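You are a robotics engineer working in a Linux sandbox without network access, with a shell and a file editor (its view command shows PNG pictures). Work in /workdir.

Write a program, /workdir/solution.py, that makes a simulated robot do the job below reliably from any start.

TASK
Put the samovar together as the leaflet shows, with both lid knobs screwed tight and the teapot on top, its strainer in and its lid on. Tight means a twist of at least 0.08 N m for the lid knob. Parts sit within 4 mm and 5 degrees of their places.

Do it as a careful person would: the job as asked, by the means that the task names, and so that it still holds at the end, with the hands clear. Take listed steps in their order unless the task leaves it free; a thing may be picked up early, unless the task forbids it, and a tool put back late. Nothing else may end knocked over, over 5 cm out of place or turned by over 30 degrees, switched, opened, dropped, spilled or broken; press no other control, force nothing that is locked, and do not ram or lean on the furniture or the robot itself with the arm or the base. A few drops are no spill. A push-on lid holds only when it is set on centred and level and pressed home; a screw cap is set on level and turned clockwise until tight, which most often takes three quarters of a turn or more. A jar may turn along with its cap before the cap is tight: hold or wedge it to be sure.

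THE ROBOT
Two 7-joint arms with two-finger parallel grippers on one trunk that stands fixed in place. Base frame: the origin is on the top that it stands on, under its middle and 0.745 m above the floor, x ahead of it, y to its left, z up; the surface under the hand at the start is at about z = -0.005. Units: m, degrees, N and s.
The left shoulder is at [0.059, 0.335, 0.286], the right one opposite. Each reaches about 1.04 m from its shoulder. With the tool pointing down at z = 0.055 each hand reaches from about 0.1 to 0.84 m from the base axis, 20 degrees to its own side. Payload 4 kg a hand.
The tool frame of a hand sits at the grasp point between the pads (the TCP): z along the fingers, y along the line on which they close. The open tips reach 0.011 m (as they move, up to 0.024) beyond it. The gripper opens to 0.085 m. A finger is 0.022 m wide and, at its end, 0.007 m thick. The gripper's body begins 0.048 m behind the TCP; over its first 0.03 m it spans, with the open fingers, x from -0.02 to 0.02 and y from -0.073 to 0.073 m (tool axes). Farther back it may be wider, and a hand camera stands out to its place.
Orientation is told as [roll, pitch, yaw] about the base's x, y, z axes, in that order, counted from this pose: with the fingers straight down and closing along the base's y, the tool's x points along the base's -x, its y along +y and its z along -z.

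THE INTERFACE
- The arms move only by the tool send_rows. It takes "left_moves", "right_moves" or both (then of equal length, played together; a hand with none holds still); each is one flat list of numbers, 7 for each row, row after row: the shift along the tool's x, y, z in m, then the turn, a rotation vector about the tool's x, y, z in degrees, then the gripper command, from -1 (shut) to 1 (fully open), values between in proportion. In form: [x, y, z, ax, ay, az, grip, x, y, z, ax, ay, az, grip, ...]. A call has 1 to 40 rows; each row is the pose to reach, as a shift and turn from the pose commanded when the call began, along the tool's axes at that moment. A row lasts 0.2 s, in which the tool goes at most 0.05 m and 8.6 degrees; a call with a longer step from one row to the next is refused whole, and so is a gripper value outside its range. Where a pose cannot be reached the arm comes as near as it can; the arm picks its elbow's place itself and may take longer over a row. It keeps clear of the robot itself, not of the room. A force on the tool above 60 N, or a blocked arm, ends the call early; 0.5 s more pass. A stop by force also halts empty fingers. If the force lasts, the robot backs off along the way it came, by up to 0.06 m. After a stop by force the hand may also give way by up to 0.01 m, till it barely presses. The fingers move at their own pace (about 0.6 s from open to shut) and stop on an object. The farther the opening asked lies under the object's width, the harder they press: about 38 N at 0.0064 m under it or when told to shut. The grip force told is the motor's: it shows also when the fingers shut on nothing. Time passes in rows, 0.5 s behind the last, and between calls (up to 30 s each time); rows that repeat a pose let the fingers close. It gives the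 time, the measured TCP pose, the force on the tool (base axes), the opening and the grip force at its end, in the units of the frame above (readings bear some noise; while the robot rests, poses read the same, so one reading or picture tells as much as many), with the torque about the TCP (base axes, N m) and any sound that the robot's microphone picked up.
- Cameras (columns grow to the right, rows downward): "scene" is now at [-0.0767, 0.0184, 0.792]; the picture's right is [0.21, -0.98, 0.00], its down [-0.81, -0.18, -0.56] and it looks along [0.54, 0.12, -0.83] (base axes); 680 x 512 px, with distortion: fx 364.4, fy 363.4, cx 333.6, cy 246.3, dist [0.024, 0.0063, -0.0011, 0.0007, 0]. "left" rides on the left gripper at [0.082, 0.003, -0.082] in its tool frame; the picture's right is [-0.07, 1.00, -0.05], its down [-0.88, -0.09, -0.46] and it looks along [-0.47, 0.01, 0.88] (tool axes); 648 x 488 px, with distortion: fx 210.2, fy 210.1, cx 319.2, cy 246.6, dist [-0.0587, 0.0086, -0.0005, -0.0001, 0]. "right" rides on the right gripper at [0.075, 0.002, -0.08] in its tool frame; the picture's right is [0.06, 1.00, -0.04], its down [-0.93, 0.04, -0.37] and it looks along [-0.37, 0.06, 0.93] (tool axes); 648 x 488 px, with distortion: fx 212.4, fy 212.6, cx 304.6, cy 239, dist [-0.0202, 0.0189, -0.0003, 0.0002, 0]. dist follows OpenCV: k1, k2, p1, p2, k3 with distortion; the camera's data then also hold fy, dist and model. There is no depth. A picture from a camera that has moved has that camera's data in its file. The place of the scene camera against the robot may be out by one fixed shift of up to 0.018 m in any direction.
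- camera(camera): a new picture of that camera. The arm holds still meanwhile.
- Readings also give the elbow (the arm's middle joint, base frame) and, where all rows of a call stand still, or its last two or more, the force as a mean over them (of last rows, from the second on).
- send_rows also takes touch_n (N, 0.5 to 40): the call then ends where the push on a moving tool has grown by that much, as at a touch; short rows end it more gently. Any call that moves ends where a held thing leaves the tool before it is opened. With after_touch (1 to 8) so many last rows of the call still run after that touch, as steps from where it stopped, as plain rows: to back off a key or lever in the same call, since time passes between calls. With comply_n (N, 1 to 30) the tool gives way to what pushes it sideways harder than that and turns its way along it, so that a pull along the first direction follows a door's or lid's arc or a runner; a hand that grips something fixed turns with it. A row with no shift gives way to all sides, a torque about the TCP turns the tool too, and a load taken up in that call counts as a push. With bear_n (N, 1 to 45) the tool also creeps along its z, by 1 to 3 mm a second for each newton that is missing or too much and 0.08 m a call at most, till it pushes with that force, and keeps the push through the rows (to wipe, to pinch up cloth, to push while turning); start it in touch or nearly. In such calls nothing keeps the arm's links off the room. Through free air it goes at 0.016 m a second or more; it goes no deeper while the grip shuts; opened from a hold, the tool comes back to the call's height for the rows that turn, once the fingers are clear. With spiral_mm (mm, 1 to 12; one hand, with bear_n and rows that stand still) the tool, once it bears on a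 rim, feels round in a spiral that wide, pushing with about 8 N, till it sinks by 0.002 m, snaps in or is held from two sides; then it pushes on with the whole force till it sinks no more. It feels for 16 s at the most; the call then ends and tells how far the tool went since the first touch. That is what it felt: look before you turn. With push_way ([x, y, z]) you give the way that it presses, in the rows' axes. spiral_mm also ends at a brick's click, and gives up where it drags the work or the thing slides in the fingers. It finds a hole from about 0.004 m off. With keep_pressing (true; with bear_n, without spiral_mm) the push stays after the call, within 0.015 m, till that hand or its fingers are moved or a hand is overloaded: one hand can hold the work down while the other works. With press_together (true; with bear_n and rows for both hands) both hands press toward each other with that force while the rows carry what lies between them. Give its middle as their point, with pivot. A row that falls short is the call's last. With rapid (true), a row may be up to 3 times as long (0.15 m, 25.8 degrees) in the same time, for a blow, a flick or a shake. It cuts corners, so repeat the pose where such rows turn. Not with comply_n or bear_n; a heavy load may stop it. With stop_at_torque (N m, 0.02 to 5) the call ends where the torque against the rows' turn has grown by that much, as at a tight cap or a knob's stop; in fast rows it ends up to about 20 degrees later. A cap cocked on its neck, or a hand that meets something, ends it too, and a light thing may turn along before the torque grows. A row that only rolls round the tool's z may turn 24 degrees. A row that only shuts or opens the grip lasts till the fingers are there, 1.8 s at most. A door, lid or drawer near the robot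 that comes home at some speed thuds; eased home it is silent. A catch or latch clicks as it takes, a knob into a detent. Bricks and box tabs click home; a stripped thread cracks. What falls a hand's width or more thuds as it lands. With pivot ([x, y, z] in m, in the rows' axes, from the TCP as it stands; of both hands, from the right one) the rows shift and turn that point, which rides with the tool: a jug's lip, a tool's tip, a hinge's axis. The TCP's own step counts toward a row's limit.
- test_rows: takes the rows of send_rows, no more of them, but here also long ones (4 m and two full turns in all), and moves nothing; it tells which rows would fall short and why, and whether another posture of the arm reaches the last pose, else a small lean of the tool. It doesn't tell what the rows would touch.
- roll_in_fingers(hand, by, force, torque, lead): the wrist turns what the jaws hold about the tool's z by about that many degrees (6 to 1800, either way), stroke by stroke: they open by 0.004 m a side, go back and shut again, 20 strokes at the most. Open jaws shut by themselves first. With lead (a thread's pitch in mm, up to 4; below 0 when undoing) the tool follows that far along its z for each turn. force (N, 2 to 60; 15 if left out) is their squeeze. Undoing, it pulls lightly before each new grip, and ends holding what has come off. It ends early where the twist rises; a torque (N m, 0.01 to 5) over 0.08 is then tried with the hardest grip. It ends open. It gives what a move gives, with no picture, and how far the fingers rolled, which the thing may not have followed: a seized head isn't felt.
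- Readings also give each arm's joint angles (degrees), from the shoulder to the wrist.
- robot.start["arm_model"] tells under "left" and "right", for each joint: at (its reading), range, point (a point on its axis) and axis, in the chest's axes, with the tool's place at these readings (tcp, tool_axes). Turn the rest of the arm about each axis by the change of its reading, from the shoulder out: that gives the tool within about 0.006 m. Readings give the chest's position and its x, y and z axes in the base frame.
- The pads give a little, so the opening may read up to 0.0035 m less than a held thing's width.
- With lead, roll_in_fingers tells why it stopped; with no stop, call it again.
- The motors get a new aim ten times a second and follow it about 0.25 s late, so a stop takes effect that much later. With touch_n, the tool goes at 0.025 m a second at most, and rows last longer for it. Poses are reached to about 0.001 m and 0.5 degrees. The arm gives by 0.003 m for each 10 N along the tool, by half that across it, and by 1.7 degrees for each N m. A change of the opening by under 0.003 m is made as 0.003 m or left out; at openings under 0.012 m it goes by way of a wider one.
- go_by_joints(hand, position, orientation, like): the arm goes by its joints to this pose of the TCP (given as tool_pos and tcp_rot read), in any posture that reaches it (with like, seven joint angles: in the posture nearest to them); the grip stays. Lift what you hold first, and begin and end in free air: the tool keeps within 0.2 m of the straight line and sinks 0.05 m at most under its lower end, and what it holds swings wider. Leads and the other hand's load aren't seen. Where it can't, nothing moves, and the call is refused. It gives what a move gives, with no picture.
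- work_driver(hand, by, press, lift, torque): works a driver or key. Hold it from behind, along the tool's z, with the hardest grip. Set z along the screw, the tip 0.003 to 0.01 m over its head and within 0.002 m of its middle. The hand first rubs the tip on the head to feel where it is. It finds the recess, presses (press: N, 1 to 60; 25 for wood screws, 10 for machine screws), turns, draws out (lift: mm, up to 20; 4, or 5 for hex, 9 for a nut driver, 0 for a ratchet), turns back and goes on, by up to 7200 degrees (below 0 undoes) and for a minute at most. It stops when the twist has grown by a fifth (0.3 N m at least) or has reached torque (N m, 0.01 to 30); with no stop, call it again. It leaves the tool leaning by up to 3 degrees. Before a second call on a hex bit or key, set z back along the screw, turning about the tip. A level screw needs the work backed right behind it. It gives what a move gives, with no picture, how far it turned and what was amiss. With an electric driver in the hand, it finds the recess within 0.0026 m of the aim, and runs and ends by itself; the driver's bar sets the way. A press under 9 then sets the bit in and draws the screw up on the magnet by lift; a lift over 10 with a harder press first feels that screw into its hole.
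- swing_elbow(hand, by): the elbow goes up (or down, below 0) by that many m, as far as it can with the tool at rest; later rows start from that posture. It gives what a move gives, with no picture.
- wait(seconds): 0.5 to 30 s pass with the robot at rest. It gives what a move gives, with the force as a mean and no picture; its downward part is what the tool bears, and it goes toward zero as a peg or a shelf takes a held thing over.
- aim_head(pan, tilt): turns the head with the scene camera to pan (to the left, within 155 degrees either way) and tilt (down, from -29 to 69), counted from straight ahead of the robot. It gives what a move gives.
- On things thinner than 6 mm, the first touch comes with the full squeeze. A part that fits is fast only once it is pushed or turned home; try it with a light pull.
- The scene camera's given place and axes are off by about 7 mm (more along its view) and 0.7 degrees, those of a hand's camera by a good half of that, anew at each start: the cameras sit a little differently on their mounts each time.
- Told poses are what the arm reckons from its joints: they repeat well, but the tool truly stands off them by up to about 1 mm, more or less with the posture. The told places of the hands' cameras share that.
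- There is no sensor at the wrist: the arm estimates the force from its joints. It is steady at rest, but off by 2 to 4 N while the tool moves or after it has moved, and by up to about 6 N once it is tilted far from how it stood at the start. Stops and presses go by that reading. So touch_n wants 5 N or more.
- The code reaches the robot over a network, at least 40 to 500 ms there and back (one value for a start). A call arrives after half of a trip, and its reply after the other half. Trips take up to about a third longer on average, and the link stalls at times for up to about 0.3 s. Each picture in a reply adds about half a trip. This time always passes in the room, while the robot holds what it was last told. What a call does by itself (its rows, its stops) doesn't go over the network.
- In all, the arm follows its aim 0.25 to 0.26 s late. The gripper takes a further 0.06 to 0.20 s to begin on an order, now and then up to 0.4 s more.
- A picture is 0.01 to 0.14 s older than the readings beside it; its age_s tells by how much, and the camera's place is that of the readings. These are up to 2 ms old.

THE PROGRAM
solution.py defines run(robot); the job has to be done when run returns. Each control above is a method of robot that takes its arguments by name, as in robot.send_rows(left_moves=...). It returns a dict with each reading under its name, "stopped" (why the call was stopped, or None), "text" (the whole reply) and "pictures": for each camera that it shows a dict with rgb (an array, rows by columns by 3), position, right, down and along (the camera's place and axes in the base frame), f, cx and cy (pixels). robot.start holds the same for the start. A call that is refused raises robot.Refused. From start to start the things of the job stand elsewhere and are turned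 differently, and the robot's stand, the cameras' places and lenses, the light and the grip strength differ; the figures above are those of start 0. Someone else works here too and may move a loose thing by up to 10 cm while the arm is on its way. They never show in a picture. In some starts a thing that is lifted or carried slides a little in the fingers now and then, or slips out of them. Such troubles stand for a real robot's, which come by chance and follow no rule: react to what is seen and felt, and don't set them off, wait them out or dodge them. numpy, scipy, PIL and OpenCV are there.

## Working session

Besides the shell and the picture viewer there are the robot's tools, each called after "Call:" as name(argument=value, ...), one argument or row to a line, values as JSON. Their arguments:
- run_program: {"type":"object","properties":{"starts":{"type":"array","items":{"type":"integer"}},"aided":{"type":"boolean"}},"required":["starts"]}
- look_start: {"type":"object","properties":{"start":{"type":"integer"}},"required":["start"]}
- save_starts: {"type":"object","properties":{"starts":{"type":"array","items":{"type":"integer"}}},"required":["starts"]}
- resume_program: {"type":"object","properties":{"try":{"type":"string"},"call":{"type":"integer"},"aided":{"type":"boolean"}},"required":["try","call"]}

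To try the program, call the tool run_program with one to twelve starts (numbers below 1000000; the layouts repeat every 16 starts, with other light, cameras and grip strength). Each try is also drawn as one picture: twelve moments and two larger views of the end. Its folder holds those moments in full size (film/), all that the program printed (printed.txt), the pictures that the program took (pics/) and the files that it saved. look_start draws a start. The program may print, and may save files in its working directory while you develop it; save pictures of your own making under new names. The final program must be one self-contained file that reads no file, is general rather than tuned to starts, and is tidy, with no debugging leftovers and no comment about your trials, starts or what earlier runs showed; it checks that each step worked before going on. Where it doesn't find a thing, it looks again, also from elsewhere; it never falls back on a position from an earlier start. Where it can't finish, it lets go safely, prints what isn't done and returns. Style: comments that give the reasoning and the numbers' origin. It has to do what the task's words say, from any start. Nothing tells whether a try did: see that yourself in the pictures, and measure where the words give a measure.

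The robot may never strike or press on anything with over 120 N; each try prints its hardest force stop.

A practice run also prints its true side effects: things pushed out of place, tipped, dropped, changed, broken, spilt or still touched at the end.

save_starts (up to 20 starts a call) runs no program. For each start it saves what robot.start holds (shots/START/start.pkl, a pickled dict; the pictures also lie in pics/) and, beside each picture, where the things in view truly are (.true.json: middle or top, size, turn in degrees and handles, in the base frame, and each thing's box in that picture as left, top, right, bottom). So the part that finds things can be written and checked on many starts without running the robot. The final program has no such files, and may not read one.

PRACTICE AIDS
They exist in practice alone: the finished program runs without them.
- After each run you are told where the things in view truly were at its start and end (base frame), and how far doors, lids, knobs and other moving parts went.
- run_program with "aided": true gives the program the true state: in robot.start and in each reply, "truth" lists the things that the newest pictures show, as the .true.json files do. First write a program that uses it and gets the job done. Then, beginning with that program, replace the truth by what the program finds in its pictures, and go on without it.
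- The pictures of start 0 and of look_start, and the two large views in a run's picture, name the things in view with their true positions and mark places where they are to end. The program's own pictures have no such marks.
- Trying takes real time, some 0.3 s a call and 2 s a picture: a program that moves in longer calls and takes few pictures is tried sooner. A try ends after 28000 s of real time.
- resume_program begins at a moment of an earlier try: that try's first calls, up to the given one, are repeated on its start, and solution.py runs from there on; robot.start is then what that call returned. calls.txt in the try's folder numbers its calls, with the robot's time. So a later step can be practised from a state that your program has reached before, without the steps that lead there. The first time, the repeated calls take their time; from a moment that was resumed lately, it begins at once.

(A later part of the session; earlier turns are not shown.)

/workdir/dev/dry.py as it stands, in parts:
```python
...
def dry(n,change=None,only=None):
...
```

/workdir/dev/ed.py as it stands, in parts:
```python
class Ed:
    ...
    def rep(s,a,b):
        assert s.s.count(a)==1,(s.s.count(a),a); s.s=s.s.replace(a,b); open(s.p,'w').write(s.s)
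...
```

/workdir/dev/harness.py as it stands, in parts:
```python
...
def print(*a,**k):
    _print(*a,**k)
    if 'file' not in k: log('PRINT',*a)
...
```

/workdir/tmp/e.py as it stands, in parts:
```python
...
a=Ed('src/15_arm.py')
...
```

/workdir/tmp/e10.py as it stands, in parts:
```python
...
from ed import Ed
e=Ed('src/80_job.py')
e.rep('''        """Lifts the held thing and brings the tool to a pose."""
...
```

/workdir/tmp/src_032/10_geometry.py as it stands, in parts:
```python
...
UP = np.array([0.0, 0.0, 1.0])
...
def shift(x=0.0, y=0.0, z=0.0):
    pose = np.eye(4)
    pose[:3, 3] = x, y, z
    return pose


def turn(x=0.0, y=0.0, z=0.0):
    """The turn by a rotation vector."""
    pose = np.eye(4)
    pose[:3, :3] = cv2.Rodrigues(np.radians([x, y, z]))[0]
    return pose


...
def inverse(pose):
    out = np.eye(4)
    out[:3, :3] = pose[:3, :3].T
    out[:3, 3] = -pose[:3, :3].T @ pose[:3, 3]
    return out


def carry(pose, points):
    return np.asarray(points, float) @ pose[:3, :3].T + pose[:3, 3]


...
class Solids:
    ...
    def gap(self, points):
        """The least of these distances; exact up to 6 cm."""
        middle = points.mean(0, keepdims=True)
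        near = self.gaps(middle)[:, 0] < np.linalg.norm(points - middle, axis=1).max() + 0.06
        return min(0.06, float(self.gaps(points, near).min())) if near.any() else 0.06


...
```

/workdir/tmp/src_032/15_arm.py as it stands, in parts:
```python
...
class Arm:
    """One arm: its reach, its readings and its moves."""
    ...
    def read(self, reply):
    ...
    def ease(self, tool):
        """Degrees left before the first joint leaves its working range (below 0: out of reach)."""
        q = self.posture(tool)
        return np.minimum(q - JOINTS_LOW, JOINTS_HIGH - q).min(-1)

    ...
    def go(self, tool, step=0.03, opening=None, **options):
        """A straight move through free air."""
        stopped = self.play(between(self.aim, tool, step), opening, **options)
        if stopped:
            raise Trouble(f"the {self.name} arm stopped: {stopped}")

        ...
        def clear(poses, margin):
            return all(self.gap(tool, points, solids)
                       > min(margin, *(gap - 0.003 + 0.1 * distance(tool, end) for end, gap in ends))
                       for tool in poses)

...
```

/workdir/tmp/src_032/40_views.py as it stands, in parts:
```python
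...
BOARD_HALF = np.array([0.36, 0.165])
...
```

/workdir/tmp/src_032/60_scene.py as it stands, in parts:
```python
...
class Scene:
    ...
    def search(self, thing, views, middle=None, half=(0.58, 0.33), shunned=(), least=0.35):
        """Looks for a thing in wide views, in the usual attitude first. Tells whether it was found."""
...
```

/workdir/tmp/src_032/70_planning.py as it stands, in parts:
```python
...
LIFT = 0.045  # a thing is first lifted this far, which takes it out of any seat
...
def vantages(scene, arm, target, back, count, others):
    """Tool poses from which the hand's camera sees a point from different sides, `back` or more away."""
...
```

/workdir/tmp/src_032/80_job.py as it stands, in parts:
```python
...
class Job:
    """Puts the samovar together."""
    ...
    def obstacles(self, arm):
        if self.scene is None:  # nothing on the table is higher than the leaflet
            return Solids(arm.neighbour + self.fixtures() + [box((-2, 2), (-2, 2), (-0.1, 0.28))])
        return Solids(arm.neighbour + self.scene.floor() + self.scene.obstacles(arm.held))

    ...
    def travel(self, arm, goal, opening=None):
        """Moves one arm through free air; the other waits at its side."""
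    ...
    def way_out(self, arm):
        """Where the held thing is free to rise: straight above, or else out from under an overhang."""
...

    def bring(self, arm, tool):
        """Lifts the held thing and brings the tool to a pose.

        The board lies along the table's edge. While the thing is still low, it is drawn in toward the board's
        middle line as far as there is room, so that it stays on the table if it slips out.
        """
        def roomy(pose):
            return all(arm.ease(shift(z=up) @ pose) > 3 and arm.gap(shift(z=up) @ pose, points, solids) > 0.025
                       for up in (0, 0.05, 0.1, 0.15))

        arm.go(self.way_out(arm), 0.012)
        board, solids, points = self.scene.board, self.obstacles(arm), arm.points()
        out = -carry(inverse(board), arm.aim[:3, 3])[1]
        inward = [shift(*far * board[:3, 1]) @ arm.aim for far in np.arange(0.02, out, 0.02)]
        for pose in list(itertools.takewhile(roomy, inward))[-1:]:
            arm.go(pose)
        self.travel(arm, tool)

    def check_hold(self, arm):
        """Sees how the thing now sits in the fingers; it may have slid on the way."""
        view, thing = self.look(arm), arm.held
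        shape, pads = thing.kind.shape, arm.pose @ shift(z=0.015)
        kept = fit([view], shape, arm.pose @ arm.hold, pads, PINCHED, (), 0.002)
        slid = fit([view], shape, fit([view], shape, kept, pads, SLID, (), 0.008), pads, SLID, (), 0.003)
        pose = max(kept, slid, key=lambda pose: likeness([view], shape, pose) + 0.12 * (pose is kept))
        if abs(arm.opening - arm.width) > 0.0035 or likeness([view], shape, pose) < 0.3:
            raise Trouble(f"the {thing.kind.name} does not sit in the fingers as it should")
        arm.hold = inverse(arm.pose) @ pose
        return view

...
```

```bash
cd /workdir; cat src/70_planning.py; cat dev/dry.py; sed -n 60,171p src/10_geometry.py
```

```text
# --------------------------------------------------------------------------------------
# Planning: which arm, which grasp, and from where to look
# --------------------------------------------------------------------------------------

BACK = 0.06  # a grasp begins and ends this far back along the fingers
GAPE, LOOSE = 0.02, 0.012  # the fingers open this much wider than a thing to take it, and to let it go
LIFT = 0.045  # a thing is first lifted this far, which takes it out of any seat
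STEEP = 62  # leaning further from the vertical, the hand would meet the table

Plan = collections.namedtuple("Plan", "worth arm grasp goal")
Push = collections.namedtuple("Push", "arm first last")


def lean_of(tool):
    return np.degrees(np.arccos(np.clip(-tool[..., 2, 2], -1, 1)))


def leans(angles, count):
    """No lean, and leans by each of the angles toward `count` sides."""
    return [shift()] + [turn(*way) for angle in angles for way in circle(angle, 0, count)]


def comfort(arm, tools):
    """Up to 20 points for each pose that the arm works at easily, with the fingers down and the pads level."""
    points = np.full(len(tools), -math.inf)
    apt = (lean_of(tools) < STEEP) & (np.abs(tools[:, 2, 1]) < 0.4)
    tools = tools[apt]
    ease = np.min([arm.ease(poses) for poses in (tools, tools @ shift(z=-BACK), shift(z=LIFT) @ tools)], 0)
    # With its last joint far round, the arm swings its elbow out.
    points[apt] = (np.where(ease > 1, np.minimum(ease, 20), -math.inf) - 0.4 * lean_of(tools)
                   - 30 * np.abs(tools[:, 2, 1]) - (arm.posture(tools)[:, 6] / 40) ** 2)
    return points


def room(arm, tool, width, wider, around, touched):
    """Up to 40 points for room round the hand. It may come closer to `touched`: the thing and the floor."""
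    points = hand_points(round(width + wider, 3))
    # The tips advance as they shut; for the last 2 mm of that they may graze the floor.
    shutting = shift(z=max(tip_reach(width) - tip_reach(width + wider) - 0.002, 0))
    gap, near = 1, touched.gap(carry(tool @ shutting, points))
    for up, back in ((0, 0), (0, 0.02), (0, BACK), (0.05, BACK), (0.1, BACK)):  # the way out
        gap = min(gap, arm.gap(shift(z=up) @ tool @ shift(z=-back), points, around))
        if gap < 0.0015 or near < 0.001:
            return -math.inf
    return 30 * math.sqrt(min(gap / 0.02, 1)) + 10 * min(near / 0.004, 1)


def best_plan(scene, arms, thing, start, goals, grasps):
    """The best way to take a thing from a pose to one of the goals without letting go; or None.

    `arms` and `goals` pair each choice with points of its own.
    """
    kind, around = thing.kind, {arm: Solids(scene.obstacles(thing) + arm.neighbour) for arm, _ in arms}
    rooms = {}  # many grasps of a round thing put the tool in the same pose

    def room_at(arm, pose, grasp, wider):
        tool = pose @ grasp.pose
        key = arm, grasp.width + wider, (tool.round(4) + 0).tobytes()
        if key not in rooms:
            touched = Solids(scene.floor() + placed(pose, kind.solids))
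            rooms[key] = room(arm, tool, grasp.width, wider, around[arm], touched)
        return rooms[key]

    yaws = range(0, 360, kind.period or 15)
    ends = np.reshape([goal @ turn(z=yaw) for goal, _ in goals for yaw in yaws], (-1, 4, 4))
    bonuses = np.repeat([bonus for _, bonus in goals], len(yaws))
    tools, options = start @ np.reshape([grasp.pose for grasp in grasps], (-1, 4, 4)), []
    for arm, favour in arms:
        for grasp, tool, worth in zip(grasps, tools, comfort(arm, tools)):
            if worth > -math.inf:
                worth -= 40 * sum(tried is arm and distance(tool, earlier) < 0.025 and angle_apart(tool, earlier) < 35
                                  for tried, earlier in thing.tries)
                options.append((arm, grasp, worth + favour - grasp.cost + bonuses + comfort(arm, ends @ grasp.pose)))
    # Room is slow to reckon, so it is left out for all that could not win with its full 40 points at each end.
    best = Plan(-math.inf, None, None, None)
    for arm, grasp, worths in sorted(options, key=lambda option: -option[2].max(initial=-math.inf)):
        if (worths + 80 > best.worth).any():
            worths += room_at(arm, start, grasp, GAPE)
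            for k in itertools.takewhile(lambda k: worths[k] + 40 > best.worth, np.argsort(-worths)):
                worth = worths[k] + room_at(arm, ends[k], grasp, LOOSE)
                if worth > best.worth:
                    best = Plan(worth, arm, grasp, ends[k])
    return best if best.arm else None


def free_slides(scene, thing):
    """The shifts by which a thing can slide over the floor: short ones first, and among them those to the open."""
    points = carry(thing.pose, thing.kind.skin)
    things, floor = Solids(scene.obstacles(thing)), Solids(scene.floor())

    def is_free(slide):
        return all(solids.gap(points + share * slide) > min(solids.gap(points), 0) - 0.002
                   for solids in (things, floor) for share in np.linspace(0, 1, 9))

    def price(slide):
        outside = np.abs(carry(inverse(scene.board), thing.middle + slide)[:2]) - BOARD_HALF  # near the table's edge
        return np.linalg.norm(slide) + max(*outside, 0) - things.gap(points + slide + 0.05 * UP)

    return sorted(filter(is_free, np.vstack([circle(far) for far in (0.03, 0.06, 0.09)])), key=price)


def push_for(scene, arms, thing, slide):
    """A way to make a thing slide by pushing it with the shut fingers; or None."""
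    way, floor = unit(slide), Solids(scene.floor())
    touched = Solids(scene.floor() + placed(thing.pose, thing.kind.solids))
    rear = thing.middle + way * ((carry(thing.pose, thing.kind.skin) - thing.middle) @ way).min()
    # The tips' lower corners pass 3 mm above the floor.
    attitudes = np.array([shift(z=0.003 + 0.011 * math.sin(math.radians(tilt_of(lean)))) @ lean @ turn(z=yaw)
                          @ FINGERS_DOWN @ shift(z=-tip_reach(0))
                          for lean in leans((20, 40, 60), 12) for yaw in range(0, 360, 30)])
    for arm, behind in itertools.product(arms, (0.014, 0.026)):
        around = Solids(scene.obstacles(thing) + arm.neighbour)
        path = np.linspace(rear - behind * way, rear - 0.008 * way + slide, 5)  # the tips are 8 mm thick
        path[:, 2] = scene.grounded(path)[:, 2].max()
        tools = np.array([shift(*place) @ attitudes for place in path])
        worths = comfort(arm, tools[0]) + comfort(arm, tools[-1])
        for k in np.argsort(-worths)[:np.isfinite(worths).sum()]:
            if all(room(arm, tool, 0, 0, around, floor if step else touched) > 0
                   for step, tool in enumerate(tools[:, k])):
                return Push(arm, tools[0, k], tools[-1, k])
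    return None


def free_places(scene, arms, thing):
    """A few roomy places on the board to set a thing down: the best for each arm, and for both."""
    spots = scene.spots(scene.board[:3, 3], BOARD_HALF - thing.kind.radius - 0.02, 0.03)
    spots = spots[spots[:, 2] < scene.board[2, 3] + 0.001]
    solids = Solids(scene.obstacles(thing))
    gaps = np.min([solids.gaps(spots + z * UP).min(0) for z in (0.01, 0.13)], 0)
    eases = np.array([[min(arm.ease(shift(*spot + 0.06 * UP) @ turn(z=heading(arm.shoulder - spot)) @ FINGERS_DOWN), 25)
                       for spot in spots] for arm in arms])
    worth = 250 * np.minimum(gaps, 0.13) - 15 * np.linalg.norm(spots - thing.middle, axis=1)
    worth += 60 * np.minimum(carry(inverse(scene.board), spots)[:, 1] + 0.04, 0)  # away from the table's edge
    worth[gaps < thing.kind.radius + 0.015] = -math.inf
    chosen = set()
    for ease in (*eases, eases.min(0)):
        first = np.argmax(worth + ease)
        chosen |= {first, np.argmax(worth + ease - 100 * (np.linalg.norm(spots - spots[first], axis=1) < 0.08))}
    return [shift(*spots[k]) for k in sorted(chosen) if worth[k] > -math.inf]


def vantages(scene, arm, target, back, count, others):
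    """Tool poses from which the hand's camera sees a point from different sides, `back` or more away."""
    solids, options = Solids(scene.obstacles() + scene.floor() + arm.neighbour), []
    for further, lean, yaw in itertools.product((0, 0.05, 0.13), leans((18, 38), 6), range(0, 360, 30)):
        tool = shift(*target) @ lean @ turn(z=yaw) @ FINGERS_DOWN @ shift(z=-back - further)
        if arm.ease(tool) > 3:
            eye = carry(tool, EYE)
            hidden = any(other.hides(target[None], eye) for other in others)
            options.append((tool, eye, arm.posture(tool), 0.7 * lean_of(tool) + 250 * further + 200 * hidden))

    def usable(option):
        return all(arm.gap(shift(z=up) @ option[0], hand_points(OPEN), solids) > 0.012 for up in (0, 0.08, 0.2))

    def price(option):
        _, eye, posture, cost = option
        apart = min([50] + [angle_between(eye - target, earlier[1] - target) for earlier in chosen])
        last = chosen[-1][2] if chosen else arm.posture(arm.aim)
        return cost - apart + 0.04 * np.abs(posture - last).max() + (posture[6] / 65) ** 4

    chosen = []
    for _ in range(count):
        chosen += itertools.islice(filter(usable, sorted(options, key=price)), 1)
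    return [option[0] for option in chosen]
"""Planning alone, on a kinematic robot with perfect sight: dry.py START..."""
exec(open('/workdir/dev/lab.py').read())
from fake import Fake
import traceback
def dry(n,change=None,only=None):
    F=Fake(n); j=Job(F); out=[]
    F.roll_in_fingers=lambda **k:{**F.r,'stopped':'twist','fingers rolled':1000}
    F.swing_elbow=F.go_by_joints=lambda **k:F.r
    F.hook=lambda h,r:r.__setitem__(h+'_elbow',j.arms[h=='right'].links(tool_of(r,h))[1])
    B,tints,P=load(f'/workdir/data/scene{n}.pkl')
    for a in j.arms: j.park(a)
    j.look=lambda arm=None:types.SimpleNamespace(camera=arm and arm.name)
    if not only: out.append(f'{len(j.survey(B))}v')
    sc=j.scene=Scene(B,[],j.fixtures()); j.seats=seats_of(sc)
    for t,p in zip(sc.things,P): t.pose=p
    sc.pin_down=sc.pin_askew=lambda *a:True; globals()['still_there']=lambda *a:True
    j.refit=j.level=j.check_hold=lambda *a:None
    globals()['fit']=lambda v,s,p,*a:p
    def close_on(a,t,g): a.grip(g.width)
    j.close_on=close_on; lower=j.lower; j.lower=lambda a,g,h:lower(a,shift(z=0.0015)@g,h)
    pick=j.pick
    def logged(a,t,g,c): out.append(f'{t.kind.name[:3]+t.kind.name[-1]}:{a.name[0]}{lean_of(t.pose@g.pose):.0f}/{lean_of(g.pose):.0f}'+'w'*(g.cost>5)); pick(a,t,g,c)
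    push=j.push
    def pushed(t,*p):
        push(t,*p); w=(p[2]-p[1])[:3,3]; far=0.03*round((np.linalg.norm(w)-0.012)/0.03)
        out.append(f'PUSH{p[0].name[0]}{lean_of(p[1]):.0f}/{far*100:.0f}'); t.pose=shift(*unit(w)*far)@t.pose
    j.push=pushed
    j.pick=logged; t0=time.time()
    for k,part in enumerate(j.seats):
        try:
            if only and k not in only: raise StopIteration
            if change: change(j,part)
            for _ in range(8):
                if not j.sits(part): j.advance(part)
            if not j.sits(part): raise Trouble('loops')
        except StopIteration: pass
        except Trouble as e: out.append(f'<{e}>'); [setattr(a,'held',None) for a in j.arms]
        if part not in j.built: part.pose=j.due(part); j.built.append(part)
    return f'{F.r["t"]:.0f}s cpu{time.time()-t0:.0f} '+' '.join(out)
if __name__=='__main__':
    for n in map(int,sys.argv[1:]): print(n,dry(n),flush=True)


def turn_of(pose):
    return Rotation.from_matrix(pose[:3, :3]).as_rotvec(degrees=True)


def inverse(pose):
    out = np.eye(4)
    out[:3, :3] = pose[:3, :3].T
    out[:3, 3] = -pose[:3, :3].T @ pose[:3, 3]
    return out


def carry(pose, points):
    return np.asarray(points, float) @ pose[:3, :3].T + pose[:3, 3]


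def moved_to(pose, place):
    out = pose.copy()
    out[:3, 3] = place
    return out


def swing(a, b):
    """The shortest turn that takes direction a to direction b."""
    axis = np.cross(a, b)
    if np.linalg.norm(axis) < 1e-9:
        axis = np.cross(a, np.eye(3)[np.argmin(np.abs(a))])
    return turn(*unit(axis) * angle_between(a, b))


def distance(a, b):
    return float(np.linalg.norm(a[:3, 3] - b[:3, 3]))


def angle_apart(a, b):
    return math.degrees(math.acos(np.clip((np.sum(a[:3, :3] * b[:3, :3]) - 1) / 2, -1, 1)))


def tilt_of(pose):
    return angle_between(pose[:3, 2], UP)


def levelled(pose):
    return shift(*pose[:3, 3]) @ turn(z=heading(pose[:, 0]))


def circle(radius, z=0.0, count=24):
    a = np.arange(count) * 2 * np.pi / count
    return np.stack([radius * np.cos(a), radius * np.sin(a), np.full(count, z)], 1)


def between(a, b, step, step_turn=7.5):
    """Poses from a (left out) to b, in steps no longer than those given."""
    rotation = turn_of(inverse(a) @ b)
    count = max(1, math.ceil(max(distance(a, b) / step, np.linalg.norm(rotation) / step_turn)))
    return [moved_to(a @ turn(*rotation * s), a[:3, 3] * (1 - s) + b[:3, 3] * s)
            for s in np.arange(1, count + 1) / count]


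class Solids:
    """Boxes and cylinders that the hands and their loads keep away from."""

    def __init__(self, solids):
        self.into = np.array([inverse(pose) for pose, _, _ in solids], np.float32)
        self.half = np.array([half for _, half, _ in solids], np.float32)
        self.round = np.array([is_round for _, _, is_round in solids])

    def gaps(self, points, which=slice(None)):
        """The distance of each point from each solid (below 0: inside)."""
        into, half, is_round = self.into[which], self.half[which], self.round[which, None]
        x, y, z = np.abs(into[:, :3, :3] @ points.T.astype(np.float32) + into[:, :3, 3:]).swapaxes(0, 1)
        out = np.array([np.where(is_round, np.sqrt(x * x + y * y), x), np.where(is_round, -1, y), z])
        out -= half.T[:, :, None]
        return np.sqrt((np.maximum(out, 0) ** 2).sum(0)) + np.minimum(out.max(0), 0)

    def gap(self, points):
        """The least of these distances; exact up to 6 cm."""
        middle = points.mean(0, keepdims=True)
        near = self.gaps(middle)[:, 0] < np.linalg.norm(points - middle, axis=1).max() + 0.06
        return min(0.06, float(self.gaps(points, near).min())) if near.any() else 0.06


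def box(x, y, z):
    """A box, given by its two bounds along each axis."""
    bounds = np.array([x, y, z], float)
    return shift(*bounds.mean(1)), np.abs(bounds[:, 1] - bounds[:, 0]) / 2, False


def cylinder(radius, z0, z1, x=0.0, y=0.0):
    return shift(x, y, (z0 + z1) / 2), np.array([radius, radius, abs(z1 - z0) / 2]), True


def placed(pose, solids):
    return [(pose @ own, half, is_round) for own, half, is_round in solids]


def skin(solids, spacing):
    """Points on the surfaces of solids."""
    points = []
    for pose, half, is_round in solids:
        ticks = [np.linspace(-h, h, math.ceil(2 * h / spacing) + 1) for h in half]
        if is_round:
            count = max(8, math.ceil(2 * np.pi * half[0] / spacing))
            local = np.vstack([circle(half[0], z, count) for z in ticks[2]])
        else:
            local = np.stack(np.meshgrid(*ticks), -1).reshape(-1, 3)
            local = local[(np.abs(local) >= half - 1e-9).any(1)]
        points.append(carry(pose, local))
    return np.vstack(points)
```

```bash
cd /workdir; export OMP_NUM_THREADS=1 OPENBLAS_NUM_THREADS=1; cat dev/falls2.py; grep -n "BOARD_HALF\s*[=,]" src/40_views.py | head -3; cat dev/fake.py; python3 dev/realdrops.py | awk '{$1="";print}' | cut -c1-90 | wc -l
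```

```text
"""Where dropped things ended, in the board's frame."""
exec(open('/workdir/dev/lab.py').read())
import re
rows=[]
for d in sys.argv[1:]:
    if not os.path.exists(d+'/log.txt') or 'note_fall' not in open(d+'/log.txt').read(): continue
    L=open(d+'/log.txt').read().splitlines(); R={n:r.get('truth') for n,name,kw,r in replies(d)}; B=inverse(load(sorted(glob.glob(d+'/state*.pkl'))[0])['board'])
    for i,l in enumerate(L):
        m=re.match(r'\s*(\d+)\s+[\d.]+ note_fall (.*?)\s+->\s+at \[(.*)\]',l)
        if not m: continue
        n,name,p=int(m[1]),m[2],np.array(m[3].split(),float); real='practice' not in ''.join(L[i-3:i]); out='gone?'
        before=[t['centre'] for k in range(n-12,n) for t in R.get(k) or [] if t['name']==name=='lid knob']
        for k in range(n+6,n+50):
            ts=[t for t in R.get(k) or [] if t['name']==NAMES.get(name,name) and t['centre'] not in before]
            if ts: t=min(ts,key=lambda t:math.dist(t['centre'][:2],p[:2])); out=f"{carry(B,t['centre']).round(2)} d={math.dist(t['centre'][:2],p[:2]):.2f} t{t['tilt']}"; break
        rows.append((name,round(p[2],2),f"{d[13:]} {'R' if real else 'p'} {carry(B,p)[:2].round(2)} -> {out}"))
for r in sorted(rows): print(*r)
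7:BOARD_HALF = np.array([0.36, 0.165])
85:        pixels = self.project(carry(board, skin([box(*np.outer(BOARD_HALF, (-1, 1)), (0, 0))], 0.008)))
import pickle,sys,json,numpy as np
sys.path.insert(0,'/workdir'); sys.path.insert(0,'/workdir/dev')
from scipy.spatial.transform import Rotation as Rot
import base
class Fake:
    class Refused(Exception): pass
    def __init__(s,n):
        s.start=pickle.load(open(f'/workdir/shots/{n}/start.pkl','rb')); s.r=dict(s.start)
        import tools
        s.start['truth']=s.r['truth']=[t for v in tools.truth(n).values() for t in v]
    def send_rows(s,left_moves=None,right_moves=None,**kw):
        h='left' if left_moves else 'right'; rows=np.reshape(left_moves or right_moves,(-1,7))
        p=np.array(s.r[h+'_tool_pos']); R=base.rpy2R(s.r[h+'_tcp_rot'])
        prev=np.zeros(7)
        for r in rows:
            assert np.linalg.norm(r[:3]-prev[:3])<0.05
            prev=r
        s.r=dict(s.r); p=p+R@r[:3]; R=R@Rot.from_rotvec(r[3:6],degrees=True).as_matrix()
        s.r[h+'_tool_pos']=list(p.round(4).tolist()); s.r[h+'_tcp_rot']=base.R2rpy(R).round(2).tolist(); s.r[h+'_gripper_width']=float((r[6]+1)*0.0425)
        q=base.posture(h,p,R)
        if q is not None: s.r[h+'_joint angles']=list(q)
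        if hasattr(s,'hook'): s.hook(h,s.r)
        s.r['t']+=0.2*len(rows)+0.7
        return s.r
    def camera(s,camera): return s.r
48
```

```bash
cd /workdir; export OMP_NUM_THREADS=1 OPENBLAS_NUM_THREADS=1; timeout 550 python3 dev/falls2.py $(ls -d runs/01[5-9]_* runs/02* runs/031*) > tmp/falls.txt 2>tmp/falls.err; tail -3 tmp/falls.err; wc -l tmp/falls.txt; python3 - <<'E'
import re,collections
d=collections.defaultdict(list)
for l in open('/workdir/tmp/falls.txt'):
    m=re.match(r'([a-z ]+) (-?[\d.]+) \S+ ([Rp]) \[(.*?)\] -> (.*)',l)
    dd=re.search(r'd=([\d.]+)',m[5])
    d[m[1]].append(f"{float(m[2])*100:.0f}{m[3]}:{'X' if not dd else '%.0f'%(float(dd[1])*100)}")
for k,v in d.items(): print(k,' '.join(v))
E
```

```text
105 tmp/falls.txt
crown 4R:1 4R:3 5R:1 5R:1 5R:4 5R:0 14R:6 19p:7 20p:117 22p:7 23p:23 24p:8 24p:17 24p:18 26p:7
lid 4R:0 4R:0 16R:0 17R:4 21p:23 22p:8 25p:17
lid knob 2R:1 5R:0 5R:0 6R:2 11R:8 11R:4 12R:7 12R:8 12p:2 12p:2 12p:8 12R:7 12p:2 12p:X 12R:12 12p:3 12R:4 13R:9 13p:1 13p:12 14p:9 15p:X 15p:3 16p:10 16p:8 17p:14 17p:16 17R:20 21R:X 21p:7 21p:19 22p:7 23p:13 24p:14
strainer 8R:1 9R:4 14R:1 14R:0 14R:2 21p:13 22p:6 23p:30 23p:X 23p:9 25R:11 29p:5 29p:10 30p:22
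tap handle 5R:0 5R:0 5R:0 8p:7 11R:6 11p:3 11p:3 11R:2 11p:1 11R:2 12p:7 12R:11 13R:9
teapot 5R:0 5R:1 14p:4 15R:6 18p:8 21p:10 22R:0 23p:11
teapot lid 4R:9 4R:1 5R:1 8R:7 17p:15 20p:8 21p:9 24p:5 28p:7 30p:7 32p:15 32p:12 33p:7 35p:16
```

```bash
cd /workdir; export OMP_NUM_THREADS=1 OPENBLAS_NUM_THREADS=1; cat > dev/risk.py <<'E'
"""Chance that a load which slips at a random moment of its carry leaves the table: risk.py START..."""
import sys; args=sys.argv[1:]; __name__='x'
exec(open('/workdir/dev/dry.py').read())
rng=np.random.default_rng(0); G=np.sort(rng.gamma(2.5,1/2.5,20000)*np.cos(rng.uniform(0,2*np.pi,20000)))
def pfall(d,h): return 1-np.searchsorted(G,d/max(0.55*h-0.005,0.005))/len(G)
carries=[]; cur={}
_play=Arm.play
def play(a,poses,*r,**k):
    poses=list(poses)
    if a.held and cur.get('on') is not None:
        B=inverse(cur['job'].scene.board)
        for p in poses+poses[-1:]*3:
            s=carry(B@p@a.hold,a.held.kind.skin); cur['on'].append((s[:,1].mean()+0.195,s[:,2].min(),s[:,0].mean()))
    return _play(a,poses,*r,**k)
Arm.play=play
_bring=Job.bring
def bring(j,a,t):
    cur.update(job=j,on=[]); carries.append((a.held.kind.name,cur['on'])); t0=time.time()
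    try: _bring(j,a,t)
    finally: cur['on']=None; cur['cpu']=max(cur.get('cpu',0),time.time()-t0)
Job.bring=bring
allr=[]
for n in map(int,args):
    carries.clear(); cur['cpu']=0; s=dry(n); rs=[np.mean([pfall(d,h) for d,h,_ in c]) for _,c in carries]; allr+=rs
    print(n,s.split()[0],'<' in s,'cpu%.1f'%cur['cpu'],' '.join(f'{k[:3]+k[-1]}:{100*r:.0f}/{len(c)}' for (k,c),r in zip(carries,rs)),flush=True)
print('mean %.2f %%'%(100*np.mean(allr)))
E
(python3 dev/risk.py 0 1 2 3 4 5 6 7 > tmp/r0.txt 2>&1 & python3 dev/risk.py 8 9 10 11 12 13 14 15 > tmp/r1.txt 2>&1; wait); cat tmp/r0.txt tmp/r1.txt
```

```text
0 660s False cpu0.2 tape:2/18 lidd:0/21 lidb:1/29 lidb:1/39 lidb:1/28 lidb:0/35 lidb:2/39 lidb:0/24 cron:1/21 teat:1/33 strr:1/29 tead:3/27
1 677s False cpu0.2 tape:1/20 lidd:1/28 lidb:1/27 lidb:0/43 lidb:1/23 lidb:1/21 lidb:0/43 lidb:0/18 cron:1/31 teat:1/37 strr:2/30 tead:2/24
2 675s False cpu0.1 tape:1/18 lidd:0/21 lidb:0/35 lidb:0/43 lidb:1/24 lidb:2/25 lidb:0/49 lidb:0/17 cron:1/24 teat:1/35 strr:2/31 tead:2/30
3 671s False cpu0.1 tape:1/14 lidd:0/22 lidb:0/42 lidb:0/39 lidb:1/27 lidb:0/37 lidb:0/39 lidb:0/24 cron:1/27 teat:1/21 strr:3/30 tead:3/26
4 636s False cpu0.1 tape:1/14 lidd:0/21 lidb:0/23 lidb:0/37 lidb:0/24 lidb:4/41 lidb:2/21 cron:1/30 teat:1/37 strr:1/29 tead:2/28
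5 634s False cpu0.1 tape:1/26 lidd:0/21 lidb:21/36 lidb:1/21 lidb:3/34 lidb:1/47 lidb:0/21 cron:1/27 teat:1/22 strr:2/26 tead:2/29
6 634s False cpu0.2 tape:0/20 lidd:1/25 lidb:4/41 lidb:1/27 lidb:0/44 lidb:0/21 cron:1/27 teat:1/37 strr:1/30 tead:2/25
7 663s False cpu0.2 tape:2/15 lidd:0/23 lidb:0/39 lidb:2/40 lidb:0/17 lidb:2/42 lidb:1/28 cron:1/26 teat:1/22 strr:5/34 tead:3/24
mean 1.29 %
8 682s False cpu0.2 tape:8/20 lidd:0/20 lidb:3/36 lidb:0/26 lidb:5/40 lidb:0/50 lidb:0/22 cron:1/29 teat:1/25 strr:1/31 tead:2/34
9 604s False cpu0.2 tape:0/28 lidd:0/23 lidb:8/46 lidb:1/30 lidb:0/48 lidb:0/21 cron:1/27 teat:1/36 strr:2/23 tead:2/31
10 615s False cpu0.2 tape:3/27 lidd:0/25 lidb:3/45 lidb:1/25 lidb:0/27 lidb:2/40 lidb:0/23 cron:1/29 teat:1/23 strr:1/28 tead:2/24
11 631s False cpu0.1 tape:2/17 lidd:0/24 lidb:5/44 lidb:5/37 lidb:1/27 lidb:3/48 lidb:1/23 cron:1/28 teat:1/23 strr:1/30 tead:7/25
12 662s False cpu0.1 tape:3/24 lidd:0/20 lidb:0/34 lidb:1/22 lidb:3/33 lidb:2/44 lidb:0/24 cron:1/28 teat:1/23 strr:2/29 tead:2/30
13 664s False cpu0.1 tape:0/28 lidd:0/20 lidb:0/35 lidb:0/32 lidb:1/28 lidb:1/31 lidb:2/38 lidb:0/24 cron:1/30 teat:1/24 strr:4/21 tead:4/24
14 673s False cpu0.1 tape:1/28 lidd:0/21 lidb:2/29 lidb:0/46 lidb:1/25 lidb:3/37 lidb:0/23 cron:1/26 teat:1/35 strr:1/29 tead:3/25
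15 630s False cpu0.1 tape:4/23 lidd:0/20 lidb:3/44 lidb:1/23 lidb:0/34 lidb:3/38 lidb:1/26 cron:1/30 teat:1/24 strr:6/23 tead:5/24
mean 1.64 %
```

```bash
cd /workdir; export OMP_NUM_THREADS=1 OPENBLAS_NUM_THREADS=1; cat dev/ed.py; python3 - <<'E'
import sys; sys.path.insert(0,'dev')
from ed import Ed
s=open('src/80_job.py').read()
a=s.index('    def bring(self, arm, tool):'); b=s.index('    def check_hold')
s=s[:a]+'''    def bring(self, arm, tool):
        """Lifts the held thing and brings the tool to a pose."""
        arm.go(self.way_out(arm), 0.012)
        inward = way_inward(self.scene.board, arm, tool, self.obstacles(arm))
        if inward.any():
            arm.go(shift(*inward) @ arm.aim)
        self.travel(arm, tool)

'''+s[b:]
open('src/80_job.py','w').write(s)
s=open('src/70_planning.py').read()
a=s.index('def vantages(')
s=s[:a]+'''def way_inward(board, arm, goal, solids):
    """The shift that best takes a lifted thing away from the table's edge before it rises toward a goal.

    That edge runs 3 cm from the board's front. A thing that falls rolls on by about half its height,
    so the chance to lose it dies away with its distance from the edge, counted in thirds of that height.
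    """
    def roomy(way):
        tool = shift(*way) @ arm.aim
        return arm.ease(tool) > 3 and arm.gap(tool, points, solids) > 0.015

    def risk(way):
        start, via, end = carry(inverse(board), [foot, foot + way, foot + (goal - arm.aim)[:3, 3]])
        top = max(via[2], end[2], 0.12)
        legs = itertools.pairwise([start, via, [*via[:2], top], [*end[:2], top]])
        return sum(math.dist(a, b) * (0.01 + math.exp(-3 * max(y + BOARD_HALF[1] + 0.03, 0) / max(z, LIFT)))
                   for a, b in legs for _, y, z in np.linspace(a, b, 17)[1::2])

    points, foot = arm.points(), (arm.aim @ arm.hold)[:3, 3]
    ways = [way for bearing, slope in itertools.product(range(-75, 76, 25), (0, 0.3, 0.7))
            for way in itertools.takewhile(roomy, np.outer(np.arange(0.025, 0.25, 0.025),
                                                           (board @ turn(z=bearing))[:3, 1] + slope * UP))]
    ways = sorted([np.zeros(3), *ways], key=risk)
    return next(way for way in ways if not way.any() or all(roomy(way + up * UP) for up in (0.05, 0.1, 0.15, 0.2)))


'''+s[a:]
open('src/70_planning.py','w').write(s)
E
(python3 dev/risk.py 0 1 2 3 4 5 6 7 > tmp/r0.txt 2>&1 & python3 dev/risk.py 8 9 10 11 12 13 14 15 > tmp/r1.txt 2>&1; wait); cat tmp/r0.txt tmp/r1.txt
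```

```text
class Ed:
    def __init__(s,p): s.p='/workdir/'+p; s.s=open(s.p).read()
    def rep(s,a,b):
        assert s.s.count(a)==1,(s.s.count(a),a); s.s=s.s.replace(a,b); open(s.p,'w').write(s.s)
    def span(s,a,b,new):
        i=s.s.index(a); j=s.s.index(b,i) if b else len(s.s); s.s=s.s[:i]+new+s.s[j:]; open(s.p,'w').write(s.s)
0 672s False cpu0.3 tape:1/19 lidd:0/27 lidb:0/24 lidb:0/48 lidb:0/33 lidb:0/36 lidb:1/44 lidb:0/27 cron:0/29 teat:0/43 strr:2/36 tead:2/36
1 692s False cpu0.2 tape:1/20 lidd:0/36 lidb:1/40 lidb:0/43 lidb:0/29 lidb:1/26 lidb:0/52 lidb:0/24 cron:0/32 teat:0/47 strr:2/36 tead:1/31
2 687s False cpu0.3 tape:0/20 lidd:0/26 lidb:0/35 lidb:0/45 lidb:0/33 lidb:1/26 lidb:0/48 lidb:0/24 cron:0/33 teat:0/44 strr:1/34 tead:2/39
3 682s False cpu0.2 tape:0/21 lidd:0/28 lidb:0/43 lidb:0/39 lidb:0/30 lidb:0/41 lidb:0/39 lidb:0/26 cron:0/30 teat:0/28 strr:1/38 tead:1/34
4 646s False cpu0.2 tape:0/19 lidd:0/27 lidb:0/24 lidb:0/37 lidb:0/26 lidb:3/44 lidb:1/26 cron:0/34 teat:0/49 strr:2/36 tead:1/31
5 644s False cpu0.2 tape:1/29 lidd:0/28 lidb:14/49 lidb:1/25 lidb:1/40 lidb:1/42 lidb:0/22 cron:0/34 teat:0/30 strr:1/29 tead:2/34
6 640s False cpu0.2 tape:0/20 lidd:0/33 lidb:4/41 lidb:1/26 lidb:0/44 lidb:0/23 cron:0/30 teat:0/43 strr:2/33 tead:1/32
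7 676s False cpu0.3 tape:0/23 lidd:0/23 lidb:0/39 lidb:2/47 lidb:0/22 lidb:4/43 lidb:1/28 cron:0/35 teat:0/31 strr:2/47 tead:1/35
mean 0.81 %
8 692s False cpu0.3 tape:1/27 lidd:0/20 lidb:4/42 lidb:0/26 lidb:3/48 lidb:0/52 lidb:0/24 cron:0/32 teat:0/32 strr:1/33 tead:1/48
9 616s False cpu0.2 tape:0/29 lidd:0/28 lidb:1/54 lidb:0/34 lidb:0/50 lidb:0/25 cron:0/32 teat:0/47 strr:1/36 tead:2/33
10 627s False cpu0.2 tape:1/34 lidd:0/30 lidb:3/46 lidb:0/33 lidb:0/34 lidb:2/46 lidb:0/26 cron:0/29 teat:0/29 strr:2/37 tead:1/30
11 643s False cpu0.2 tape:1/23 lidd:0/31 lidb:2/50 lidb:4/42 lidb:0/33 lidb:4/49 lidb:0/27 cron:1/31 teat:0/29 strr:2/34 tead:2/36
12 672s False cpu0.2 tape:1/29 lidd:0/26 lidb:0/42 lidb:0/26 lidb:1/36 lidb:0/49 lidb:0/23 cron:0/31 teat:0/28 strr:2/37 tead:2/33
13 675s False cpu0.2 tape:0/27 lidd:0/27 lidb:0/34 lidb:0/35 lidb:0/34 lidb:0/38 lidb:2/42 lidb:0/27 cron:1/32 teat:0/30 strr:1/31 tead:2/35
14 685s False cpu0.2 tape:0/31 lidd:0/27 lidb:2/37 lidb:0/47 lidb:0/35 lidb:3/37 lidb:0/24 cron:0/30 teat:0/43 strr:2/34 tead:1/35
15 641s False cpu0.2 tape:1/31 lidd:0/27 lidb:3/44 lidb:0/26 lidb:0/34 lidb:3/42 lidb:0/29 cron:0/32 teat:0/28 strr:1/30 tead:2/34
mean 0.91 %
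```

```bash
cd /workdir; export OMP_NUM_THREADS=1 OPENBLAS_NUM_THREADS=1; sed -e 's/^print(.mean.*//' dev/risk.py > tmp/risk2.py; cat >> tmp/risk2.py <<'E'
    for (k,c),r in zip(carries,rs):
        if r>0.018: print(k,' '.join('%.0f,%.0f,%.0f'%(100*x,100*d,100*h) for d,h,x in c[::2]))
E
python3 tmp/risk2.py 5 7 11
```

```text
5 644s False cpu0.3 tape:1/29 lidd:0/28 lidb:14/49 lidb:1/25 lidb:1/40 lidb:1/42 lidb:0/22 cron:0/34 teat:0/30 strr:1/29 tead:2/34
lid knob 3,-0,0 3,-0,2 3,-0,4 3,-0,4 8,3,5 12,7,7 16,10,9 21,14,10 21,14,10 21,14,14 21,14,21 16,16,21 11,17,20 6,18,20 1,19,20 -4,18,20 -9,17,21 -14,15,22 -17,13,23 -17,13,23 -17,13,19 -17,13,12 -17,13,5 -17,13,2 -17,13,2
teapot lid -31,5,1 -31,5,3 -31,5,4 -31,5,4 -29,10,6 -26,15,8 -24,20,10 -22,26,11 -22,26,11 -20,24,14 -16,22,20 -12,21,26 -7,22,32 -3,23,37 -0,25,36 -0,25,29 -0,25,29
7 676s False cpu0.3 tape:0/23 lidd:0/23 lidb:0/39 lidb:2/47 lidb:0/22 lidb:4/43 lidb:1/28 cron:0/35 teat:0/31 strr:2/47 tead:1/35
lid knob -26,5,1 -26,5,3 -26,5,5 -26,5,5 -24,9,6 -22,14,8 -22,14,8 -20,13,10 -17,12,9 -15,12,9 -13,12,10 -13,13,13 -14,13,18 -16,12,23 -17,10,29 -17,10,29 -17,10,25 -17,10,18 -17,10,11 -17,10,3 -17,10,2 -17,10,2
strainer 33,7,1 33,7,3 33,7,4 33,7,4 31,12,6 28,17,8 26,23,10 24,25,10 24,25,10 24,25,18 22,24,21 20,24,22 17,23,24 15,23,26 12,23,27 10,23,29 8,24,32 6,24,34 4,25,36 2,27,38 1,26,36 0,25,29 0,25,28 0,25,28
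11 643s False cpu0.2 tape:1/23 lidd:0/31 lidb:2/50 lidb:4/42 lidb:0/33 lidb:4/49 lidb:0/27 cron:1/31 teat:0/29 strr:2/34 tead:2/36
lid knob -13,1,0 -13,1,2 -13,1,4 -13,1,4 -16,6,4 -18,11,4 -20,16,4 -23,21,4 -23,21,4 -23,21,7 -23,21,13 -23,21,12 -24,21,12 -24,21,12 -24,21,12 -25,21,12 -25,22,12 -25,22,12 -26,23,11 -26,24,11 -26,25,11 -26,25,11 -26,25,7 -26,25,2 -26,25,2
lid knob -26,25,1 -26,25,3 -26,25,5 -26,25,5 -24,25,6 -24,25,6 -24,25,10 -22,26,14 -18,25,14 -15,23,16 -13,20,19 -12,17,24 -13,14,30 -14,13,35 -14,13,35 -14,13,31 -14,13,23 -14,13,16 -14,13,8 -14,13,2 -14,13,2
lid knob -25,8,1 -25,8,3 -25,8,4 -25,8,4 -20,9,4 -15,10,4 -13,11,4 -13,11,4 -12,11,11 -12,11,11 -11,10,11 -10,10,12 -10,10,12 -10,9,12 -9,9,13 -9,9,13 -9,8,14 -8,8,15 -8,7,16 -8,7,17 -8,7,17 -8,7,13 -8,7,5 -8,7,2 -8,7,2
teapot lid 34,6,1 34,6,3 34,6,5 34,6,5 32,11,6 29,16,8 27,21,10 25,27,11 25,27,11 22,25,14 18,22,20 13,21,25 9,21,30 4,23,36 0,25,41 0,25,33 0,25,29 0,25,29
```

```bash
cd /workdir; export OMP_NUM_THREADS=1 OPENBLAS_NUM_THREADS=1; python3 - <<'E'
import sys; sys.path.insert(0,'dev')
from ed import Ed
e=Ed('src/70_planning.py')
e.rep("worth += 60 * np.minimum(carry(inverse(scene.board), spots)[:, 1] + 0.04, 0)","worth += 150 * np.minimum(carry(inverse(scene.board), spots)[:, 1] + 0.01, 0)")
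E
(python3 dev/risk.py 0 1 2 3 4 5 6 7 > tmp/r0.txt 2>&1 & python3 dev/risk.py 8 9 10 11 12 13 14 15 > tmp/r1.txt 2>&1; wait); cat tmp/r0.txt tmp/r1.txt | sed -e 's/cron.*//'; cat dev/mc.py
```

```text
0 655s False cpu0.3 tape:1/19 lidd:0/27 lidb:0/23 lidb:0/39 lidb:0/33 lidb:0/36 lidb:1/44 lidb:0/27 
1 692s False cpu0.2 tape:1/20 lidd:0/36 lidb:1/40 lidb:0/43 lidb:0/29 lidb:1/26 lidb:0/52 lidb:0/24 
2 689s False cpu0.3 tape:0/20 lidd:0/26 lidb:0/35 lidb:0/46 lidb:0/32 lidb:1/28 lidb:0/47 lidb:0/24 
3 676s False cpu0.3 tape:0/21 lidd:0/28 lidb:0/44 lidb:0/38 lidb:0/30 lidb:0/41 lidb:7/42 lidb:0/27 
4 653s False cpu0.2 tape:0/19 lidd:0/27 lidb:0/25 lidb:0/32 lidb:0/26 lidb:0/49 lidb:1/23 
5 645s False cpu0.3 tape:1/29 lidd:0/28 lidb:14/49 lidb:1/25 lidb:1/40 lidb:0/47 lidb:0/22 
6 645s False cpu0.2 tape:0/20 lidd:0/33 lidb:2/45 lidb:0/25 lidb:0/44 lidb:0/23 
7 675s False cpu0.3 tape:0/23 lidd:0/23 lidb:0/39 lidb:1/46 lidb:0/17 lidb:4/43 lidb:1/28 
mean 0.81 %
8 688s False cpu0.3 tape:1/27 lidd:0/20 lidb:3/46 lidb:0/22 lidb:2/49 lidb:0/51 lidb:0/17 
9 619s False cpu0.2 tape:0/29 lidd:0/28 lidb:0/57 lidb:0/34 lidb:0/50 lidb:0/24 
10 625s False cpu0.2 tape:1/34 lidd:0/30 lidb:0/48 lidb:0/32 lidb:0/34 lidb:2/46 lidb:0/26 
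11 636s False cpu0.2 tape:1/23 lidd:0/31 lidb:2/50 lidb:2/41 lidb:0/33 lidb:2/47 lidb:0/27 
12 680s False cpu0.3 tape:1/29 lidd:0/26 lidb:0/42 lidb:0/21 lidb:0/36 lidb:0/45 lidb:0/17 
13 674s False cpu0.2 tape:0/27 lidd:0/27 lidb:0/33 lidb:0/38 lidb:0/33 lidb:0/38 lidb:0/37 lidb:0/26 
14 685s False cpu0.2 tape:0/31 lidd:0/27 lidb:2/38 lidb:0/44 lidb:0/35 lidb:1/37 lidb:0/23 
15 642s False cpu0.2 tape:1/31 lidd:0/27 lidb:0/48 lidb:0/17 lidb:0/27 lidb:2/41 lidb:0/32 
mean 0.68 %
"""mc.py PARTINDEX MODE SEED N: a part lies anywhere (MODE near: beside the body) in any rest."""
import sys; A=sys.argv[1:]; sys.argv=sys.argv[:1]
exec(open('/workdir/dev/dry.py').read())
k,mode,seed,N=int(A[0]),A[1],int(A[2]),int(A[3])
for i in range(seed,seed+N):
    rng=np.random.default_rng(i); n=int(rng.integers(16)); note=[]
    def change(j,part):
        sc=j.scene; kind=part.kind; S=Solids(sc.obstacles(part))
        while True:
            rest=kind.rests[-1 if kind is TEAPOT_LID else min(len(kind.rests)-1,int(os.environ.get("REST") or rng.choice([1,1,1,1,2,3])))]
            if os.environ.get('UPRIGHT'): rest=kind.rests[0]
            if mode=='near': p=carry(sc.body.pose@turn(z=rng.uniform(0,360)),[rng.uniform(0.07,0.15+kind.radius*bool(os.environ.get('UPRIGHT'))),0,0])
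            else: p=carry(sc.board,[rng.uniform(-0.42,0.42),rng.uniform(-0.19,0.22),0])
            p=sc.spots(p,(0,0),0.01)[0]; P=shift(*p)@turn(z=rng.uniform(0,360))@rest
            if p[2]<0.05 and S.gap(carry(P,kind.skin))>0.001: break
        part.pose=P; note.append(f'{carry(inverse(sc.body.pose),p)[:2].round(3)} {p[:2].round(2)} t{tilt_of(P):.0f} h{heading((inverse(sc.body.pose)@P)[:,2]):.0f}')
    r=dry(n,change,[k]); print(i,n,*note,r,flush=True)
```

```bash
cd /workdir; export OMP_NUM_THREADS=1 OPENBLAS_NUM_THREADS=1; (python3 tmp/risk2.py 3 > tmp/r0.txt & python3 tmp/risk2.py 8 >tmp/r1.txt; wait); cat tmp/r0.txt tmp/r1.txt
```

```text
3 676s False cpu0.2 tape:0/21 lidd:0/28 lidb:0/44 lidb:0/38 lidb:0/30 lidb:0/41 lidb:7/42 lidb:0/27 cron:0/30 teat:0/28 strr:1/38 tead:1/34
lid knob -32,28,1 -32,28,3 -32,28,5 -32,28,5 -29,29,7 -25,30,10 -25,30,10 -23,29,12 -20,26,11 -17,22,12 -15,17,15 -14,12,20 -14,8,27 -14,7,32 -14,7,32 -14,7,28 -14,7,20 -14,7,13 -14,7,6 -14,7,2 -14,7,2
8 688s False cpu0.3 tape:1/27 lidd:0/20 lidb:3/46 lidb:0/22 lidb:2/49 lidb:0/51 lidb:0/17 cron:0/32 teat:0/32 strr:1/33 tead:1/48
lid knob -1,5,1 -1,5,3 -1,5,4 -1,5,4 4,6,6 7,7,7 7,7,7 7,7,14 5,8,19 2,10,18 -1,12,18 -4,14,18 -7,16,18 -11,18,19 -14,19,20 -17,21,21 -20,22,22 -20,22,23 -20,22,23 -20,22,15 -20,22,8 -20,22,2 -20,22,2
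```

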